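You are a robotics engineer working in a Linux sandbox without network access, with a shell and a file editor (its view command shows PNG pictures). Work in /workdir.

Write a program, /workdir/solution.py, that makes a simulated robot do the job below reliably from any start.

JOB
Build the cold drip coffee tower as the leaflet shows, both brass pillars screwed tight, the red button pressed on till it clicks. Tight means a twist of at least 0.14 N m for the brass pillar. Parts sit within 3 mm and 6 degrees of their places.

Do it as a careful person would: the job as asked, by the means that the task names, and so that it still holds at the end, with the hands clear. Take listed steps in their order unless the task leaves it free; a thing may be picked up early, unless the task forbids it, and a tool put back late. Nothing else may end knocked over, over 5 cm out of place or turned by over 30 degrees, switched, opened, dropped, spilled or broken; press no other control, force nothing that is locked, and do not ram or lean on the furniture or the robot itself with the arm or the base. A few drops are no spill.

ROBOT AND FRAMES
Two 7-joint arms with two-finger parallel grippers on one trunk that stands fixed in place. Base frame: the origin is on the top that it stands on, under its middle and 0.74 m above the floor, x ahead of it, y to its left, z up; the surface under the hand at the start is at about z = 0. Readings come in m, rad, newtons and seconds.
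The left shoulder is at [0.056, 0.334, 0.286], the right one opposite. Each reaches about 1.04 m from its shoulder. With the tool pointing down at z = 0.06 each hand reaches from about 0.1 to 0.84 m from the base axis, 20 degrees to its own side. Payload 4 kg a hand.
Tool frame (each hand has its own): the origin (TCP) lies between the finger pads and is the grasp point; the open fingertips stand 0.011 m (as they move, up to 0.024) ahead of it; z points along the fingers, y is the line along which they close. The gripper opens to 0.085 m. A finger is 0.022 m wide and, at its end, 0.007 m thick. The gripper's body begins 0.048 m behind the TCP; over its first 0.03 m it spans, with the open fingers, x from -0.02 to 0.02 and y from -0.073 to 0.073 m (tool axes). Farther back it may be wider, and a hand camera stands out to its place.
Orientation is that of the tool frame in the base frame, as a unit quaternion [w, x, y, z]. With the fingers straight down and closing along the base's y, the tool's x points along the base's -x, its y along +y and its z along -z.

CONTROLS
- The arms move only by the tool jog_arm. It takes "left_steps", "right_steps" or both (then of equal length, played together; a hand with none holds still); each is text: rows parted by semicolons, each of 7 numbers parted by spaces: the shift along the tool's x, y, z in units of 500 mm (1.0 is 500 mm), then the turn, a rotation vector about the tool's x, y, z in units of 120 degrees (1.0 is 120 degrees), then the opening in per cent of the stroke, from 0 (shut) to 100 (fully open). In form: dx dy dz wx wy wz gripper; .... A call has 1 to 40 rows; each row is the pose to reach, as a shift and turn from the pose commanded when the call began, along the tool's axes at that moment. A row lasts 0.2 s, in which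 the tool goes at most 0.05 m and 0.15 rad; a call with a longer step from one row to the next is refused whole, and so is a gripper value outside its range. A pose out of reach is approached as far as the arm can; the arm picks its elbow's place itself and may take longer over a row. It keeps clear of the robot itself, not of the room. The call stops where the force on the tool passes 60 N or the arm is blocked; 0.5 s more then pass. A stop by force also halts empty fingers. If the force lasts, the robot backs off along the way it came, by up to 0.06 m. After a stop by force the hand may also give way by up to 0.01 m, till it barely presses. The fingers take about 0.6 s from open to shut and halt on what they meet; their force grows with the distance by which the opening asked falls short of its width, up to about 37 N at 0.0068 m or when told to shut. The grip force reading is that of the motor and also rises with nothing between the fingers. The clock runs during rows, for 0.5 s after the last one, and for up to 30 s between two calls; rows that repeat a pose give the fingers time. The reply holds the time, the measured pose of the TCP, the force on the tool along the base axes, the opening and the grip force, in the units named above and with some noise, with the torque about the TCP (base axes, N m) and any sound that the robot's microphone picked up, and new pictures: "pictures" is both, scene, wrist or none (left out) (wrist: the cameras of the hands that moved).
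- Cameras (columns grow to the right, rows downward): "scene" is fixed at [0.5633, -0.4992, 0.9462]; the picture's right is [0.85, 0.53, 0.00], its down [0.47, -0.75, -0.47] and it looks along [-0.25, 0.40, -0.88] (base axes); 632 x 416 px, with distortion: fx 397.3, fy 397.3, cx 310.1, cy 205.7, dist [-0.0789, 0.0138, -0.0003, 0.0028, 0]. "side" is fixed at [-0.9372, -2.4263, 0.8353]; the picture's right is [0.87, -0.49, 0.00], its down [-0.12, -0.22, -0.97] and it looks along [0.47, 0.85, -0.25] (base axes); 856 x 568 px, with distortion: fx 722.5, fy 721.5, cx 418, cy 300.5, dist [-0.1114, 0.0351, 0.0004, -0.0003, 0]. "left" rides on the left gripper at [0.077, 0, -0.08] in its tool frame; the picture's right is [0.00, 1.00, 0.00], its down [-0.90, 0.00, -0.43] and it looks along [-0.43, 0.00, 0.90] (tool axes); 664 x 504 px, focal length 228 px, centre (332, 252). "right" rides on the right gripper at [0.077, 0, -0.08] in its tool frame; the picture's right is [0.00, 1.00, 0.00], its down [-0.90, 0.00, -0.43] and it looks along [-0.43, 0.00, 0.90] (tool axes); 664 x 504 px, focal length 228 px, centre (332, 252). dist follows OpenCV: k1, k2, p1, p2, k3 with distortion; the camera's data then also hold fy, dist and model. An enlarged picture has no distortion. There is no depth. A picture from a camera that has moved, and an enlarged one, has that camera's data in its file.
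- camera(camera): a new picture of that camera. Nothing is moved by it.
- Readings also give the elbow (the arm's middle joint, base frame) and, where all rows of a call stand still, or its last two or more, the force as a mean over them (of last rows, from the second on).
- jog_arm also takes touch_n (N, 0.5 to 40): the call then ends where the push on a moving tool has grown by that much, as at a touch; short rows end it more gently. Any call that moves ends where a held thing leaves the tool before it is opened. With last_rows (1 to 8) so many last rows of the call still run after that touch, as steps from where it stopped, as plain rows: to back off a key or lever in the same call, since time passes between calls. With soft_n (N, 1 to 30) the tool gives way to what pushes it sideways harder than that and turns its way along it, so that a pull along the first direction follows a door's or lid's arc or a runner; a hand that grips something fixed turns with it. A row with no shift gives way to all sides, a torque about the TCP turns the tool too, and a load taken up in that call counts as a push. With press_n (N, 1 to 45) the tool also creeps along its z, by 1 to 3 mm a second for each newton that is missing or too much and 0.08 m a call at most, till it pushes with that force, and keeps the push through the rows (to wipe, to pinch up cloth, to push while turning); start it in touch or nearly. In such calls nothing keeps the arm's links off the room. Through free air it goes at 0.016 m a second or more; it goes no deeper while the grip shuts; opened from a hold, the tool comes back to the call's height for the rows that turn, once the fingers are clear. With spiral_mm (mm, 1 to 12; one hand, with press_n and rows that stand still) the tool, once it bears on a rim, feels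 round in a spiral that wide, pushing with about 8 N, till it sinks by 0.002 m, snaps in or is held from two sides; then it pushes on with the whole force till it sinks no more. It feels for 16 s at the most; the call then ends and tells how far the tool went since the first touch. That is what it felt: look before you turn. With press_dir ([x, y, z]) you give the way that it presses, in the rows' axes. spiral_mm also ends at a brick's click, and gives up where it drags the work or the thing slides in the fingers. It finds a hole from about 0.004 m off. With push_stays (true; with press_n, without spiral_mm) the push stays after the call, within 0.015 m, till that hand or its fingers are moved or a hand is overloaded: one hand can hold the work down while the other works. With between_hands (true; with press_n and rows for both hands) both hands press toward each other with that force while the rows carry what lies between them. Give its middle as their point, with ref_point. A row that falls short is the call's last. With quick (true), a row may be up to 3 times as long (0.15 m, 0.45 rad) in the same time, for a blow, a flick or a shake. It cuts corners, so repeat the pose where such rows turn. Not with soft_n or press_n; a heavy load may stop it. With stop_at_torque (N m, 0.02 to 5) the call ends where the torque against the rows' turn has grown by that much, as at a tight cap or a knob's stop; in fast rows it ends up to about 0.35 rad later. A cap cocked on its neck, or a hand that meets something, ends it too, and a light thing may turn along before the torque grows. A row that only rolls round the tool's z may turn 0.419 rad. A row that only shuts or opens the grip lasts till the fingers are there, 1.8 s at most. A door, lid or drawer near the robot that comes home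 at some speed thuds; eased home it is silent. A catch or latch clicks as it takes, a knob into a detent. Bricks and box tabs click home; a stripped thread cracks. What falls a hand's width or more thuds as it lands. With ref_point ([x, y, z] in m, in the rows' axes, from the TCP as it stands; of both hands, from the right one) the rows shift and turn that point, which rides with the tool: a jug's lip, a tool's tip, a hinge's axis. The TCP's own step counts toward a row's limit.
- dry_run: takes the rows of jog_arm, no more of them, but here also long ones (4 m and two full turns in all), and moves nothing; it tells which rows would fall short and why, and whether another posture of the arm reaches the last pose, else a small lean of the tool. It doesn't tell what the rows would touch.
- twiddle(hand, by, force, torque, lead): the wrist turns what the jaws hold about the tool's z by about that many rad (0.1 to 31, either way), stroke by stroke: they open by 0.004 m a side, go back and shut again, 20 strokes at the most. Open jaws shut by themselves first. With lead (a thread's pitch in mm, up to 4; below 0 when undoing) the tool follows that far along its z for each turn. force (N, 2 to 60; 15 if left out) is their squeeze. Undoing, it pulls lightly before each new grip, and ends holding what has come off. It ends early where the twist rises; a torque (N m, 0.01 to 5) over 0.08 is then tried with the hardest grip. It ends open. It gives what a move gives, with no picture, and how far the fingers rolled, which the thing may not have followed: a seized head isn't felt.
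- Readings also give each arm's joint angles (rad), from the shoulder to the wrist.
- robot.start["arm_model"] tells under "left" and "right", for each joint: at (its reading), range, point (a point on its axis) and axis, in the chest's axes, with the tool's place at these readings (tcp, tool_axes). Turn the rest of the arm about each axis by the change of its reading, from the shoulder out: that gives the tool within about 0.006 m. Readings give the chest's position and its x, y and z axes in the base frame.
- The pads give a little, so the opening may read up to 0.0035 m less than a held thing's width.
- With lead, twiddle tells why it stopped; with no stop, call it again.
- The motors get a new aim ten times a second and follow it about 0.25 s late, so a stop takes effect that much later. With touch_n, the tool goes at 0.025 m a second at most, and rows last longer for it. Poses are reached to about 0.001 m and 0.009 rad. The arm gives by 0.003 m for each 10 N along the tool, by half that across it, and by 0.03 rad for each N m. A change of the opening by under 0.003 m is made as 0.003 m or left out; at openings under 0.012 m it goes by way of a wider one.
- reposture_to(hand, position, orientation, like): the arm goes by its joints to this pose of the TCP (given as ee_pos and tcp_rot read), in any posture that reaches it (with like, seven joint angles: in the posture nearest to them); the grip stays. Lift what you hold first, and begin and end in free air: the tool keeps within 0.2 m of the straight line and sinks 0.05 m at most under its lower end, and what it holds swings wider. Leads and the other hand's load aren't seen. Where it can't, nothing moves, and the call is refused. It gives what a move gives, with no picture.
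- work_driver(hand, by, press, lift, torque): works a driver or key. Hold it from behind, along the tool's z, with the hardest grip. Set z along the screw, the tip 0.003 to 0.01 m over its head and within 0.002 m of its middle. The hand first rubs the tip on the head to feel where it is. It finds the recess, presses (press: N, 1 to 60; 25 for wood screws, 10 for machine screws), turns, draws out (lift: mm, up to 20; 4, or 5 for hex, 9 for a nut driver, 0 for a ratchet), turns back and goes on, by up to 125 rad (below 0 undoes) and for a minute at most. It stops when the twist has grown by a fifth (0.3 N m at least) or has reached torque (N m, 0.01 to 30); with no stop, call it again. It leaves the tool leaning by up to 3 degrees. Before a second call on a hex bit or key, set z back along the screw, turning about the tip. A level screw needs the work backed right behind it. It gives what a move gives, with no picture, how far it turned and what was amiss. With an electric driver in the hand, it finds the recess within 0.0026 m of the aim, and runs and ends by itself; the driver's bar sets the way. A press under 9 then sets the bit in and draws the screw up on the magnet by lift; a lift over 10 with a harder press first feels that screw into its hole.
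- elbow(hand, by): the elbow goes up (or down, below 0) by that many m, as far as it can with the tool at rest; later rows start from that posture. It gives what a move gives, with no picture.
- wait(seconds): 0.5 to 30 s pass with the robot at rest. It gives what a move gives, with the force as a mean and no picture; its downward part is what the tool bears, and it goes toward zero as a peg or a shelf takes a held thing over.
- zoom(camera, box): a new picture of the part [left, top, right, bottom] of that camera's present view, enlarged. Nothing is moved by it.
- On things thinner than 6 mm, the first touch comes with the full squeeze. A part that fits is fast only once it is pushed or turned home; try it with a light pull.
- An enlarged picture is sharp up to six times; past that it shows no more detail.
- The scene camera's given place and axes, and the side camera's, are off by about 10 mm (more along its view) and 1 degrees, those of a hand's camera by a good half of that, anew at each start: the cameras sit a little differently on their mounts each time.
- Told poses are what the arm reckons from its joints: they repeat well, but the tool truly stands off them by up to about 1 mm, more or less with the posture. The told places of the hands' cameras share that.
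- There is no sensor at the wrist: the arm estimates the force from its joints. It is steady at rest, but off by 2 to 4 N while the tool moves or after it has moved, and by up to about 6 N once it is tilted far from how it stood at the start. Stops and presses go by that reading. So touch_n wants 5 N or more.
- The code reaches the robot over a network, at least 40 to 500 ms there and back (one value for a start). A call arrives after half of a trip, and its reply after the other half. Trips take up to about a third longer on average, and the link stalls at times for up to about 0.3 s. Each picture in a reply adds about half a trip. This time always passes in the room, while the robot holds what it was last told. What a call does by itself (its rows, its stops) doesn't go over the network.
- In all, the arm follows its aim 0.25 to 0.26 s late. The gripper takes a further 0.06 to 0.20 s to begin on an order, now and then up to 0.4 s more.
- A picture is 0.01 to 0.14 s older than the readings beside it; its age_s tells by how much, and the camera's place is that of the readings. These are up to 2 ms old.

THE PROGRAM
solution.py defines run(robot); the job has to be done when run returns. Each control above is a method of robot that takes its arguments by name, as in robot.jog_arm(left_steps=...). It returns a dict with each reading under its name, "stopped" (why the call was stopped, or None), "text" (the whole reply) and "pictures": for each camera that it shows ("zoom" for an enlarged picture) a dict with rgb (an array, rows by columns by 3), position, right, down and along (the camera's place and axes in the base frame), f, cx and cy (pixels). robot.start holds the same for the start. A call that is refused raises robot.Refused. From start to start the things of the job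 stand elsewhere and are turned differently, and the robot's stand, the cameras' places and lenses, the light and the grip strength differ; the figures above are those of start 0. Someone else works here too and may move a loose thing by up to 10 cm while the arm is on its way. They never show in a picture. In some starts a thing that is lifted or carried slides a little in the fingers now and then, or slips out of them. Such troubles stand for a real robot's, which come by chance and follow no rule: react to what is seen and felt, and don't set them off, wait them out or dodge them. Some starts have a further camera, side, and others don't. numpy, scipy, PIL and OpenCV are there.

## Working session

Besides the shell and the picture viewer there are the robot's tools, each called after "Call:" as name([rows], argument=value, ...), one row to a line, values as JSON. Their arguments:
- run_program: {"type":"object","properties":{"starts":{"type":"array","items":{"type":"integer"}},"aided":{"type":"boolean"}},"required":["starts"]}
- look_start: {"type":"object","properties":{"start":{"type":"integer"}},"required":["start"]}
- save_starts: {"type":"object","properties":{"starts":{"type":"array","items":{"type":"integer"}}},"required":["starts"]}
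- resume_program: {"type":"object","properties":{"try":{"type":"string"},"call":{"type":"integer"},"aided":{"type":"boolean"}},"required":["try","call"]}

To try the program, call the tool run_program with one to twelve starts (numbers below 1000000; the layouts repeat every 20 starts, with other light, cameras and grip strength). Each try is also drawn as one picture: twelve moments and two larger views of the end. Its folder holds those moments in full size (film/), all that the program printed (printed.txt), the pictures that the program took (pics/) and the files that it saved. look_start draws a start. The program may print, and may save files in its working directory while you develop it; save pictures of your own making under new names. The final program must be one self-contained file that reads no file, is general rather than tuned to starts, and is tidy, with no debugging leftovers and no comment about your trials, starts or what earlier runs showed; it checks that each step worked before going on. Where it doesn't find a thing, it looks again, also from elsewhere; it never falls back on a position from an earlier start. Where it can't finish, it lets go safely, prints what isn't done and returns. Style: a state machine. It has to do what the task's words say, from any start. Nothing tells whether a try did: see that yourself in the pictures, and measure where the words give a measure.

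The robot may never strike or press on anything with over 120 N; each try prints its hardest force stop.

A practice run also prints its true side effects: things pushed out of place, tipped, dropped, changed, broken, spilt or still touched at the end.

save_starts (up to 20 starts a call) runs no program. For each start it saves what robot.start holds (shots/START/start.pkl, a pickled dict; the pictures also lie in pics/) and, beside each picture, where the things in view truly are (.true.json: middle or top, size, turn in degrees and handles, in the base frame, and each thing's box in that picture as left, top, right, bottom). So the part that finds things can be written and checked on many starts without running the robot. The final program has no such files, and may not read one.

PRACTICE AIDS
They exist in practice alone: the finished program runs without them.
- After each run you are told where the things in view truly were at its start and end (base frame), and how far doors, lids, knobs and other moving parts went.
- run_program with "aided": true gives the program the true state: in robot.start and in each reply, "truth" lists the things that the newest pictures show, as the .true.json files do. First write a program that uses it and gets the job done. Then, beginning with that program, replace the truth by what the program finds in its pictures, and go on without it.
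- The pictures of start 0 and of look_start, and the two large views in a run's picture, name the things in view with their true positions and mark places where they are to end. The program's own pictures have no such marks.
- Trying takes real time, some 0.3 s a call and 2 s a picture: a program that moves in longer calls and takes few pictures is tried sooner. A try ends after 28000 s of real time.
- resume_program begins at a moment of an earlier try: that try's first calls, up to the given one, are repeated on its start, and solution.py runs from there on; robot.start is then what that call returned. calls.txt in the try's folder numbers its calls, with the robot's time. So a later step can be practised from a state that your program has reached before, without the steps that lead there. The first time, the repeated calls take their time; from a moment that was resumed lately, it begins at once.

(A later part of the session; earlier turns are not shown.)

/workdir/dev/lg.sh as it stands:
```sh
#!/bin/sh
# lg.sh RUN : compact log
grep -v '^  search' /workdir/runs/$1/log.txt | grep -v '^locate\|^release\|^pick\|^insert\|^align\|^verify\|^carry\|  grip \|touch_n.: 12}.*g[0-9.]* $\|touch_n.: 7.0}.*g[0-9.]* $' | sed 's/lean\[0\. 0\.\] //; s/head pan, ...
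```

View /workdir/dev/t.png

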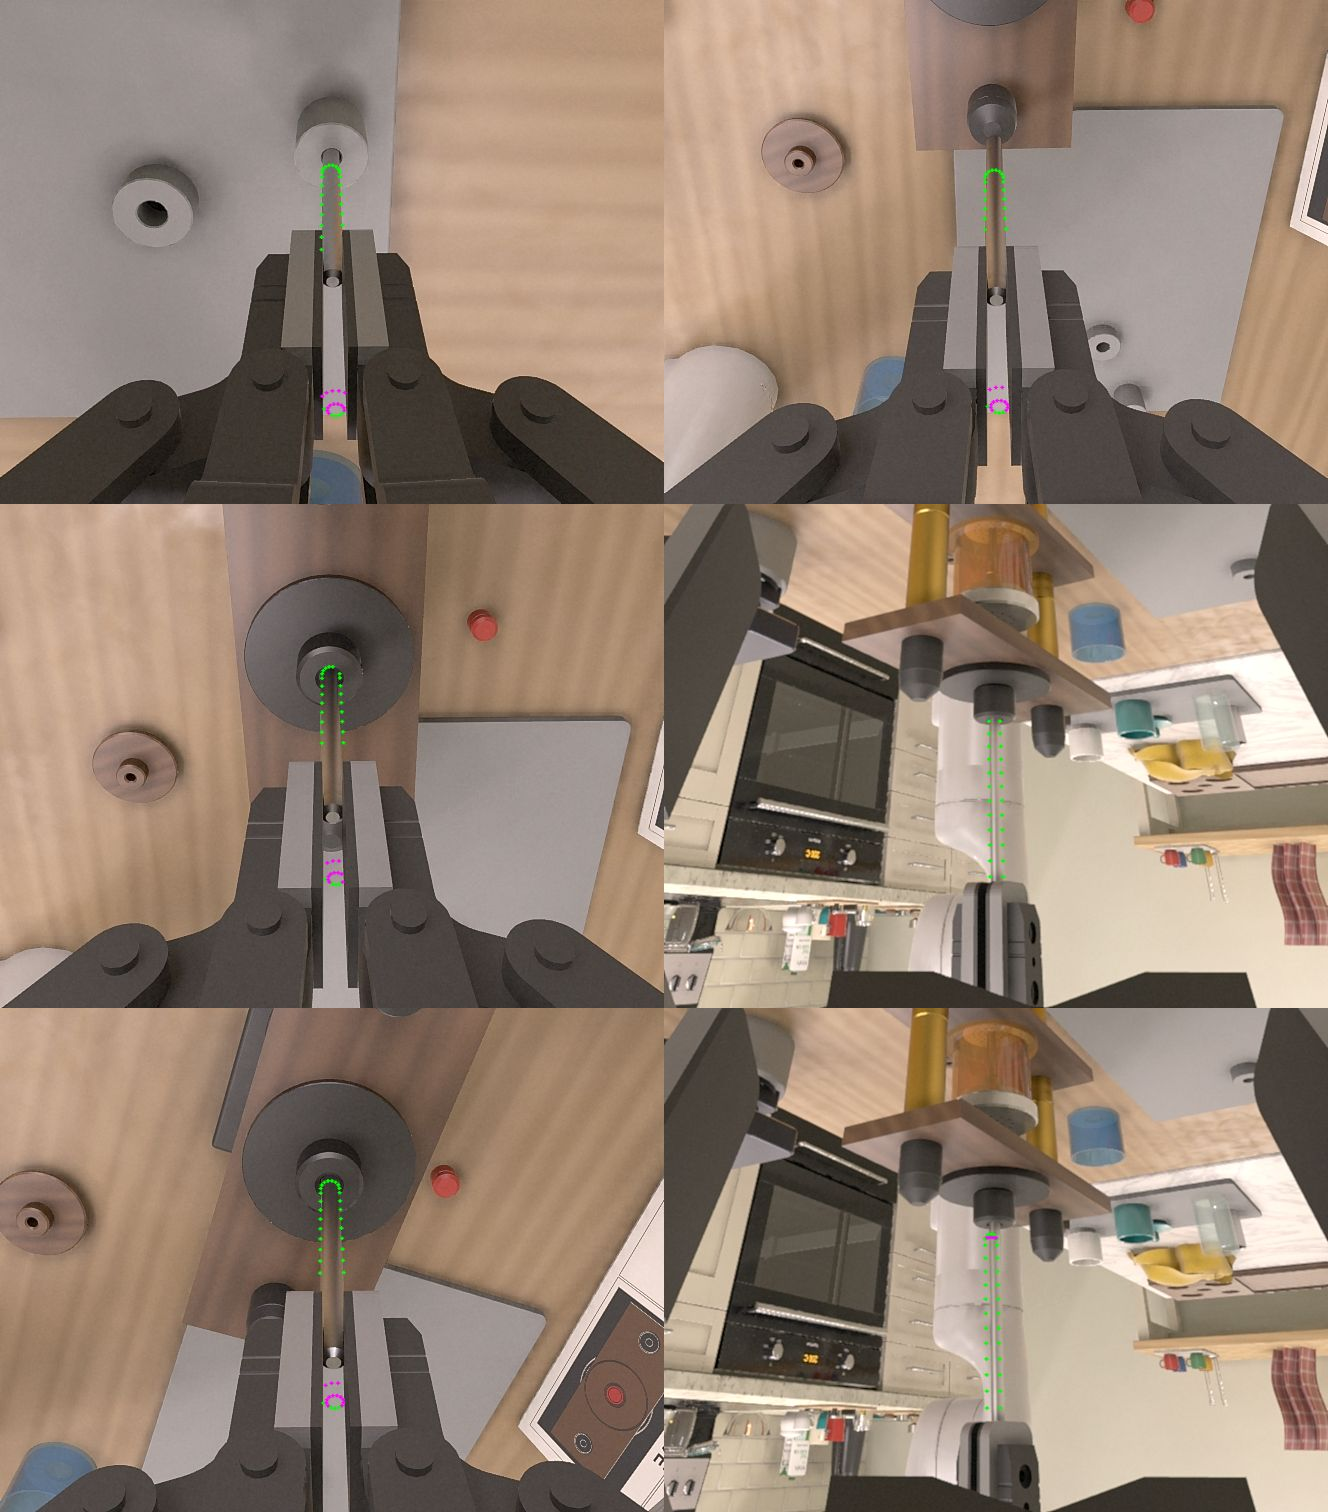

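```bash
cd /workdir && sh dev/lg.sh 023_start68 190 | sed -n '/== approach lower deck/,$p' | head -30; sh dev/lg.sh 023_start71 250 | sed -n '/== approach chamber/,$p' | head -32; ls runs/023_start68/pics | tail -8
```

```text
== approach lower deck right #108 t180.5 real556 cpu54 mb304
 plan left yaw -90 open 84 q [-0.1 0.15 0.06 2.28 -0.02 0.72 -1.39]
 fit#112 refind deck[324.7 369.8 16. ] yaw 90.0 d[-0.3 -0.1 0. ] tool-d[-0.1 -0.3 -0. ] ev[0.76]
 near 0.76 deck[324.7 369.8 16. ] yaw 90.0
 fit#114 measure_part deck[324.9 370.1 15.9] yaw 90.0 d[ 0.2 0.4 -0.1] tool-d[0.4 0.2 0.1] ev[0.78]
 load#119 deck[324.7 370. 55.5] lean[-0.2 0. ] yaw 90.0 tool-d[0. 0. 0.] 0.2:[0.75] -0.1:[0.74] -7.6:[0.25] -16.7:[0.1]
 #120 t204.2 jog_arm {} p[211.6 -32.4 186.1] F[0.1, 0.4, 1.6] w51.7 g0.1 18: the held thing left the tool; the commanded pose is now the measured one GRIPDIP 31.6->0.1
 !! Slip the deck slipped out of the fingers
recover lower deck left #120 t204.2 real606 cpu55 mb304
search lower deck left #122 t206.4 real613 cpu55 mb304
== approach lower deck left #127 t206.4 real626 cpu58 mb304
 !! Trouble neither hand can get at it
recover lower deck left #127 t206.4 real629 cpu61 mb304
== approach lower deck left #129 t215.9 real641 cpu61 mb304
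 !! Trouble neither hand can get at it
recover lower deck left #129 t215.9 real644 cpu65 mb304
== approach lower deck left #131 t221.0 real651 cpu65 mb304
 !! Trouble neither hand can get at it
recover lower deck left #131 t221.0 real655 cpu68 mb304
== approach lower deck left #133 t226.1 real662 cpu68 mb304
 !! Trouble neither hand can get at it
finish lower deck left #133 t226.1 real664 cpu71 mb304
 #136 t240.1 elbow {'hand': 'left', 'by': 0.013182962271550469} p[504.8 414.6 339.8] F[0.0, -0.9, -2.0] w85.1 g0.0 
== approach chamber left #211 t575.5 real1401 cpu70 mb300
 #214 t584.9 elbow {'hand': 'right', 'by': 0.026746389715236685} p[ 222.4 -564.6 339.7] F[0.2, -1.5, 0.4] w85.3 g0.1 
 plan left yaw 140 open 66 q [ 1.27 0.95 -0.26 0.86 0.21 1.35 -0.77]
 fit#217 refind chamber[ 191. -301. 0.] d[-0.6 0.7 0. ] tool-d[-0.9 -0.2 -0. ] ev[0.68]
 near 0.67 chamber[ 191. -301.1 0.1] lean[0. 0.]
 fit#219 measure_part chamber[ 191.1 -301. -0. ] d[ 0.1 0.1 -0. ] tool-d[ 0. -0.1 0. ] ev[0.01]
 !! Trouble it is not under the hand
recover chamber left #219 t591.8 real1427 cpu72 mb300
== approach chamber left #221 t594.7 real1430 cpu72 mb300
 plan left yaw 150 open 66 q [ 1.29 0.95 -0.21 0.86 0.17 1.35 -0.93]
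 fit#224 refind chamber[ 189.7 -301.6 0. ] d[-1.4 -0.6 0. ] tool-d[-0.9 1.2 -0. ] ev[0.0]
 near 0.01 chamber[ 195. -306.4 -0. ] lean[0. 0.]
 near 0.01 chamber[ 194.8 -305.5 0.9] lean[-0.7 0.3]
== approach chamber left #224 t597.4 real1439 cpu74 mb300
 plan left yaw 180 open 66 q [ 1.33 1.19 -0.16 0.34 0.01 1.65 -1.39]
 fit#227 refind chamber[ 150.2 -355.6 -0. ] d[ 0.4 -0.4 -0. ] tool-d[ 0.4 0.4 -0. ] ev[0.64]
 near 0.64 chamber[ 150.1 -355.6 -0.1] lean[0. 0.]
 #228 t605.8 jog_arm {} p[ 158.6 -355.5 101.8] F[-1.0, -0.3, 1.9] w66.4 g0.0 left hand out of reach, approached as far as the arm can: row 2 (row 2: the arm would meet the robot's body; short by 0.012 m and 0.0 rad)
 #229 t606.9 jog_arm {} p[ 159.2 -355.2 99.4] F[0.3, -0.2, 1.7] w66.4 g0.1 left hand out of reach, approached as far as the arm can: row 1 (row 1: the arm would meet the robot's body; short by 0.011 m and 0.0 rad)
 !! Trouble the left arm stopped: it fell short
recover chamber left #229 t606.9 real1456 cpu75 mb300
== approach chamber left #231 t609.2 real1459 cpu76 mb300
 plan left yaw 180 open 66 q [ 1.33 1.17 -0.16 0.37 0.01 1.62 -1.39]
 fit#234 refind chamber[ 149.9 -355.3 0. ] d[-0.2 0.3 0. ] tool-d[-0.2 -0.3 0. ] ev[0.64]
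 near 0.64 chamber[ 149.9 -355.3 0. ] lean[0. 0.]
 #235 t614.5 jog_arm {} p[ 159.1 -355.8 105.1] F[0.1, 0.1, -1.3] w66.4 g0.0 left hand out of reach, approached as far as the arm can: row 2 (row 2: the arm would meet the robot's body; short by 0.015 m and 0.0 rad)
 #236 t615.7 jog_arm {} p[ 159.1 -356.1 103.4] F[-0.8, 0.7, 1.8] w66.4 g0.0 left hand out of reach, approached as far as the arm can: row 1 (row 1: the arm would meet the robot's body; short by 0.007 m and 0.0 rad)
 !! Trouble the left arm stopped: it fell short
recover chamber left #236 t615.7 real1471 cpu77 mb300
== approach chamber left #238 t618.1 real1474 cpu77 mb300
 plan left yaw -180 open 66 q [ 1.33 1.17 -0.15 0.37 0. 1.63 -1.39]
 fit#241 refind chamber[ 149.9 -355.4 -0. ] d[-0. -0.1 -0. ] tool-d[-0. 0.1 0. ] ev[0.64]
145_right.json
145_right.png
146_zoom.json
146_zoom.png
147_left.json
147_left.png
148_zoom.json
148_zoom.png
```

```bash
cd /workdir; wc -l src/*; ls runs | tail -30
```

```text
   112 src/a_geometry.py
   100 src/b_chain.py
   222 src/c_shapes.py
    60 src/c_sparts.py
   204 src/d_vision.py
   123 src/e_fit.py
   170 src/f_search.py
   171 src/g_arm.py
   145 src/h_room.py
    69 src/i_steps.py
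    98 src/j_scene.py
   114 src/k_plans.py
   245 src/l_lookout.py
   351 src/m_job.py
  2184 total
020_start48
020_start50
020_start51
021_start52
021_start53
021_start54
021_start55
021_start57
021_start58
021_start59
022_start61
022_start62
022_start63
022_start64
022_start65
022_start66
022_start67
022_start73
022_start75
022_start77
023_start68
023_start69
023_start70
023_start71
023_start72
023_start74
023_start76
023_start78
023_start79
023_start80
```

```bash
cd /workdir; cat src/m_job.py
```

```text
# ------------------------------------------------------------ state machine

TRIES_A_STEP = 14
TIGHT = 0.2


class State(enum.Enum):
    (CALIBRATE, SURVEY, CHOOSE, SEARCH, APPROACH, LOCATE, PICK, CARRY, SET_DOWN, ALIGN, INSERT, SCREW, CLICK, RELEASE,
     VERIFY, RECOVER, FINISH, DONE) = range(18)


FASTENING = {"pillar": State.SCREW, "button": State.CLICK}


class Builder:
    """Builds the tower. Each state is the method of its name, which returns the next state."""

    def __init__(self, robot):
        self.robot, self.scene = robot, Scene()
        self.arms = right, left = Arm(robot, "right"), Arm(robot, "left")
        right.other, left.other = left, right
        self.lookout = Lookout(self.arms, self.scene)
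        self.arm, self.step, self.tries, self.fastened = right, None, 0, False
        self.part = self.plan = self.seat = self.placing = self.gate = None

    def run(self):
        """Goes from state to state. Each going back counts as a try of the step in hand."""
        state = State.CALIBRATE
        while state is not State.DONE:
            try:
                following = getattr(self, state.name.lower())()
            except (Trouble, ValueError, self.robot.Refused) as trouble:
                print(f"{self.step.name if self.step else 'start'}, {state.name.lower()}: {trouble}")
                following = State.DONE if state is State.FINISH else State.RECOVER if self.step else state
            self.tries += following.value <= state.value
            state = State.FINISH if self.tries > TRIES_A_STEP and following is not State.DONE else following

    # ........................................................ getting the part

    def calibrate(self):
        """Learns the hands' cameras and lifts the hands clear of all."""
        for arm in self.arms:
            arm.calibrate_camera()
            arm.go(arm.aim.lifted(max(0, 0.34 - arm.aim.p[2])))
        return State.SURVEY

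    def survey(self):
        """Looks over the whole table, and once more from elsewhere if something doesn't show."""
        missing = self.lookout.survey()
        if "base" in missing:
            self.tries += 4
            raise Trouble("the base is not to be seen")
        return State.SURVEY if set(missing) - {"leaflet", "ring"} and not self.tries else State.CHOOSE

    def choose(self):
        """Takes up the leaflet's next step."""
        scene = self.scene
        step = next((step for step in STEPS if step.name not in scene.tower), None)
        if step is None:
            return State.FINISH
        if step is not self.step:
            self.step, self.tries, self.fastened = step, 0, False
        self.seat = scene.seated(step, scene.spots(step))
        if scene.lost_at is not None or not scene.parts(step.kind):
            return State.SEARCH
        self.part = min(scene.parts(step.kind), key=lambda part: norm(part.middle - self.seat.p))
        return State.APPROACH

    def search(self):
        """Looks for the part, whose place is not known."""
        thing = self.lookout.find_anew(self.step.kind)
        if not thing:
            self.tries += 3
            raise Trouble("it is nowhere to be seen")
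        self.scene.add(thing)
        self.part = self.scene.loose[-1]
        return State.APPROACH

    def approach(self):
        """Chooses the arm and the grip, best one that can also put the part in place, and brings the hand over it."""
        for arm in self.arms:
            self.scene.room(arm).raise_elbow()
        ways = [(abs(lean) - 0.7 * direct + 0.55 * (self.seat.p - self.part.middle) @ arm.outward, (arm, lean, direct))
                for arm in self.arms for lean in LEANS for direct in (True, False)]
        for arm, lean, direct in best_first(ways, len(ways)):
            if self.can_take(arm, lean, direct) and self.reach_over(arm, lean):
                return State.LOCATE
        self.tries += 3
        raise Trouble("neither hand can get at it")

    def locate(self):
        """Looks from close by where the part and its neighbours are now."""
        return State.APPROACH if self.lookout.recheck(self.arm, self.part) else State.PICK

    def pick(self):
        """Closes the fingers on the part and lifts it, unless it only waits to be fastened."""
        arm, part, grip = self.arm, self.part, GRIPS[self.part.kind]
        arm.go(drawn_back(part.pose * self.plan.hold, part.top + 0.012))
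        self.lookout.measure_part(arm, part)
        grasp = part.pose * self.plan.hold
        grasp = grasp.lifted(max(0, MM - self.scene.room(arm).headroom(grasp, grip.width * MM)))
        arm.settle(drawn_back(grasp, part.top + 0.008))
        if arm.jog(arm.line(arm.aim, grasp, 0.005), touch_n=12):
            if norm(arm.pose.p - grasp.p) > 0.004:
                raise Trouble("the fingers met something on their way")
            arm.go(arm.aim.lifted(0.002))
        arm.grip((grip.width - grip.squeeze) * MM)
        if not -4.5 < arm.opening / MM - grip.width < 2 or not arm.holding:
            raise Trouble(f"the fingers closed to {arm.opening / MM:.0f} mm, not on it")
        held = arm.pose.inverse() * part.pose
        self.part = self.scene.take(part)
        arm.load = self.part.at(held.moved(-EY * held.apply(UP * grip.tips * MM)[1]))
        if part.kind in FASTENING and norm(part.pose.p - self.seat.p) < 0.01 and part.pose.tilt < 0.15:
            arm.lower(arm.aim.p[2] - 0.003)
            return FASTENING[part.kind]
        arm.go(arm.aim.lifted(FIRST_LIFT), step=0.015)
        return State.CARRY

    # ..................................................... putting it in place

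    def carry(self):
        """Brings the part over the tower, a little aside so that the camera sees where it is to go."""
        arm, lookout = self.arm, self.lookout
        lookout.measure_load(arm)
        self.seat = self.scene.seated(self.step, self.scene.spots(self.step))
        rows = self.way_to_tower() or lookout.park(arm.other, arm.pose.p) and self.way_to_tower()
        if not rows:
            return State.SET_DOWN
        arm.travel(rows)
        lookout.watch(arm.other, np.mean(self.scene.spots(self.step), axis=0))
        return State.ALIGN

    def set_down(self):
        """Stands the part on a free place of the table, or else puts it back, to take it anew."""
        arm, room = self.arm, self.scene.room(self.arm)
        places = [upright(place) for place in free_places(self.scene, arm, arm.held) if self.part.kind != "rod"]
        for place in (*places, self.part.pose):
            hands = placings(room, arm.load, place)
            found = room.route([(hand.lifted(0.02 + SLIDE), arm.opening, [hand]) for hand in hands])
            if found:
                place = hands[found[0]] * arm.load.pose
                arm.travel(found[1])
                self.lookout.measure_load(arm)
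                hand = place * arm.load.pose.inverse()
                arm.settle(hand.lifted(arm.aim.p[2] - hand.p[2]))
                arm.lower(hand.p[2] - 0.003)
                self.scene.add(self.part.at(place))
                self.let_go(TRAVEL_HEIGHT)
                return State.CHOOSE
        raise Trouble("the hand finds no way to put it down")

    def align(self):
        """Measures the mates, brings the part just over them and measures how it sits in the fingers."""
        arm, step, lookout = self.arm, self.step, self.lookout
        lookout.measure_load(arm)
        if lookout.track_tower(arm):
            return State.CARRY
        self.seat = self.scene.seated(step, [lookout.measure_mate(arm, mate) for mate in step.mates])
        self.gate = self.seat.lifted(step.guided * MM)
        if step.gate:
            self.gate = Pose(lookout.measure_mate(arm, step.gate) - UP * LID_BORE, self.seat.R)
        hover = self.hand_for(self.gate).lifted(0.008)
        arm.settle(hover.lifted(max(0, arm.aim.p[2] - hover.p[2])), ROW_SHIFT)
        if arm.lower(hover.p[2], 0.005):
            arm.go(arm.aim.lifted(0.008))
        lookout.measure_load(arm, from_side=True)
        return State.INSERT

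    def insert(self):
        """Lowers the part into its place until it bears, and feels for the way in where it bears too soon."""
        arm, step = self.arm, self.step
        arm.settle(self.hand_for(self.gate).lifted(0.003), touch_n=12)
        arm.heard = ""
        if step.gate:
            self.feed(self.hand_for(self.gate).p[2] - 0.008, 0)
            arm.settle(self.hand_for(self.seat).lifted((step.guided + 3) * MM), 0.003)
        end = self.hand_for(self.seat).lifted(step.short * MM)
        lacking = self.lowest_tips() - finger_tips(end, arm.opening)
        slid = max(0, arm.load.pose.inverse().p[2] - self.plan.hold.p[2])
        if lacking < 0:
            self.feed(end.p[2], min(0.004 + slid, -lacking))
        elif arm.lower(end.p[2] + lacking):
            raise Trouble("it met the chamber's rim")
        return FASTENING.get(step.kind, State.RELEASE)

    def screw(self):
        """Turns the pillar down its stud until it is tight. A leaning hand can't, and takes it anew."""
        arm = self.arm
        arm.load = None
        for _ in range(5 if angle_between(arm.pose.axis, -UP) < 0.12 else 0):
            stop = arm.command(self.robot.twiddle, hand=arm.side, by=31, force=20, torque=TIGHT, lead=1.5)
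            arm.asked, self.fastened = arm.opening, "torque asked" in (stop or "")
            if self.fastened or arm.pose.p[2] < (self.seat * self.plan.hold).p[2] - 0.006:
                break
        return State.RELEASE

    def click(self):
        """Presses the button onto the rod until it has snapped on."""
        for push in (12, 22, 32):
            if "snap" not in self.arm.heard:
                self.arm.lower(self.arm.aim.p[2] - 0.006 - 0.0003 * push, touch=push)
        self.fastened |= "snap" in self.arm.heard
        return State.RELEASE

    def release(self):
        """Opens the fingers and draws the hand up and away."""
        self.let_go(max(self.scene.top, self.part.at(self.seat).top) + 0.02)
        return State.VERIFY

    def verify(self):
        """Sees whether the part sits where it should; in doubt, again from another side."""
        arm, part = self.arm, self.part.at(self.seat)
        arm.grip(FULL_OPENING)
        for widely in (False, True):
            if widely:
                self.lookout.hover(arm, part.middle, (60, -60, 120, -120, 0))
            seen, sure = self.lookout.inspect(arm, part, widely)
            if sure > 0.15 and sits(seen, part, self.scene.platform) and self.fastened == (part.kind in FASTENING):
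                self.scene.tower[self.step.name] = part.at(settled(seen, part))
                return State.CHOOSE
        if sure > 0.2:
            self.scene.loose.append(seen)
        else:
            self.scene.lost_at = part.middle
        raise Trouble("it isn't firmly in its place yet")

    # ....................................................... mishaps, the end

    def recover(self):
        """Draws the hand back, with the part if it still has it. A part that won't go in is taken anew."""
        arm = self.arm
        if arm.load and arm.holding:
            arm.go(arm.aim.lifted(np.clip(self.scene.top + 0.04 - arm.held.bottom, 0, 0.05)), step=0.01)
            return State.SET_DOWN if self.tries % 3 == 2 and arm.load.kind != "rod" else State.CARRY
        if arm.load and norm((arm.held.pose.p - self.seat.p)[:2]) < 0.015:
            return State.RELEASE
        if arm.load:
            self.scene.lost_at, arm.load = arm.held.middle, None
        arm.grip(max(arm.opening, GRIPS[self.step.kind].width * MM + LET_GO))
        arm.go(drawn_back(arm.aim, TRAVEL_HEIGHT))
        return State.CHOOSE

    def finish(self):
        """Tells what is left undone, puts down what a hand still holds and clears the hands."""
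        left = [step.name for step in STEPS if step.name not in self.scene.tower]
        print("Not done: " + ", ".join(left) if left else "The tower is built.")
        if self.arm.load:
            try:
                self.set_down()
            except Trouble:
                self.arm.lower(0.025, 0.005)
                self.let_go(TRAVEL_HEIGHT)
        for arm in self.arms:
            self.lookout.park(arm)
        return State.DONE

    # ................................................................ helpers

    def can_take(self, arm, lean, direct):
        """Whether the hand, leaning so, could take the part and then put it in its place, or else on the table."""
        room = self.scene.room(arm, self.part, alone=True)
        plans = grips(room, self.part, lean)
        if not plans:
            return False
        load = Thing(self.step.kind, plans[0].hold.inverse())
        places = [self.seat] if direct else map(upright, free_places(self.scene, arm, self.part)[:2])
        return (any(placings(room, load, place, direct * self.lowest_tips()) for place in places)
                and self.way_to_part(arm, plans, alone=True))

    def reach_over(self, arm, lean):
        """Brings the hand over the part, if a way is free once the other hand watches the tower or is parked."""
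        scene, lookout = self.scene, self.lookout
        for make_way, spot in ((lookout.watch, np.mean(scene.spots(self.step), axis=0)), (lookout.park, self.part.middle)):
            make_way(arm.other, spot)
            plans = grips(scene.room(arm, self.part), self.part, lean)
            found = self.way_to_part(arm, plans)
            if found:
                self.arm, self.plan = arm, plans[found[0]]
                arm.travel(found[1], self.plan.opening)
                return True
        return False

    def way_to_part(self, arm, plans, alone=False):
        goals = [(lookout_over(self.part, hold), opening, [grasp, grasp.lifted(FIRST_LIFT)])
                 for hold, opening in plans for grasp in [self.part.pose * hold]]
        return self.scene.room(arm, alone=alone).route(goals)

    def way_to_tower(self):
        """Chooses how the hand is to stand at the part's place. Returns the rows that lead near it, if any do."""
        arm, room, goals = self.arm, self.scene.room(self.arm), []
        for hand in placings(room, arm.load, self.seat, self.lowest_tips()):
            over = hand.lifted(self.scene.top + 0.01 + SLIDE - min(self.seat.p[2], hand_corners(hand, 0)[:, 2].min()))
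            ahead, beside = unit(np.cross(over.R[:, 1], UP)), over.R[:, 1]
            plain = self.part.shape.round and over.R[2, 0] < 0.85
            asides = [0.06 * ahead] if plain else [0.03 * ahead + side * beside for side in (0.06, -0.06)]
            goals += [(over.moved(aside), arm.opening, [over, hand]) for aside in asides
                      if room.gap(over.moved(aside), arm.opening, arm.load) > 0.008]
        found = room.route(goals)
        if found:
            self.placing = goals[found[0]][2][-1] * arm.load.pose
        return found and found[1]

    def hand_for(self, place):
        """The pose of the hand that has its load at a place, turned about its axis as was planned."""
        spin = wrap(self.placing.yaw - place.yaw)
        if not self.part.shape.round:
            spin = np.pi * round(spin / np.pi)
        return place.turned(UP * spin) * self.arm.load.pose.inverse()

    def lowest_tips(self):
        """How low the finger tips may go: they don't fit into the chamber with the filter."""
        return self.scene.tower["chamber"].top + 1.5 * MM if self.step.kind == "filter" else 0.0

    def feed(self, height, beyond):
        """Lowers the hand to a height, or up to so much farther until its load bears."""
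        arm = self.arm
        for _ in range(2):
            if not arm.lower(height - beyond) or arm.pose.p[2] < height + 1.5 * MM:
                return
            arm.jog([arm.aim] * 3, press_n=10, spiral_mm=3, press_dir=[float(x) for x in -arm.aim.R[2]])
            if arm.pose.p[2] < height + 3.5 * MM:
                return
        raise Trouble(f"it stays {(arm.pose.p[2] - height) / MM:.0f} mm above its place")

    def let_go(self, height):
        """Opens the fingers a little and lifts the hand until all of it is above a height."""
        arm = self.arm
        arm.load = None
        arm.grip(GRIPS[self.step.kind].width * MM + LET_GO)
        arm.go(arm.aim.lifted(max(0, height - hand_corners(arm.aim, arm.opening)[:, 2].min())), step=0.02)


def sits(seen, meant, platform):
    """Whether a part is seen in the place that is meant for it, over its mate or on the tower's axis."""
    aside = min(norm((seen.middle - other.middle)[:2]) for other in (meant, platform))
    above = (seen.middle - meant.middle)[2]
    return (aside < (2.2 if seen.kind == "coaster" else 3) * MM and seen.pose.tilt < 0.09
            and -5 * MM < above < (5 if seen.kind == "rod" else 2.7) * MM)


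def settled(seen, meant):
    """The pose to note for a part in its place: as it is seen where it has play, else as it is meant."""
    if seen.kind in ("pillar", "finial"):
        return meant.pose
    return Pose([*seen.pose.p[:2], meant.pose.p[2]], seen.pose.R if seen.kind == "rod" else meant.pose.R)


def run(robot):
    Builder(robot).run()
```

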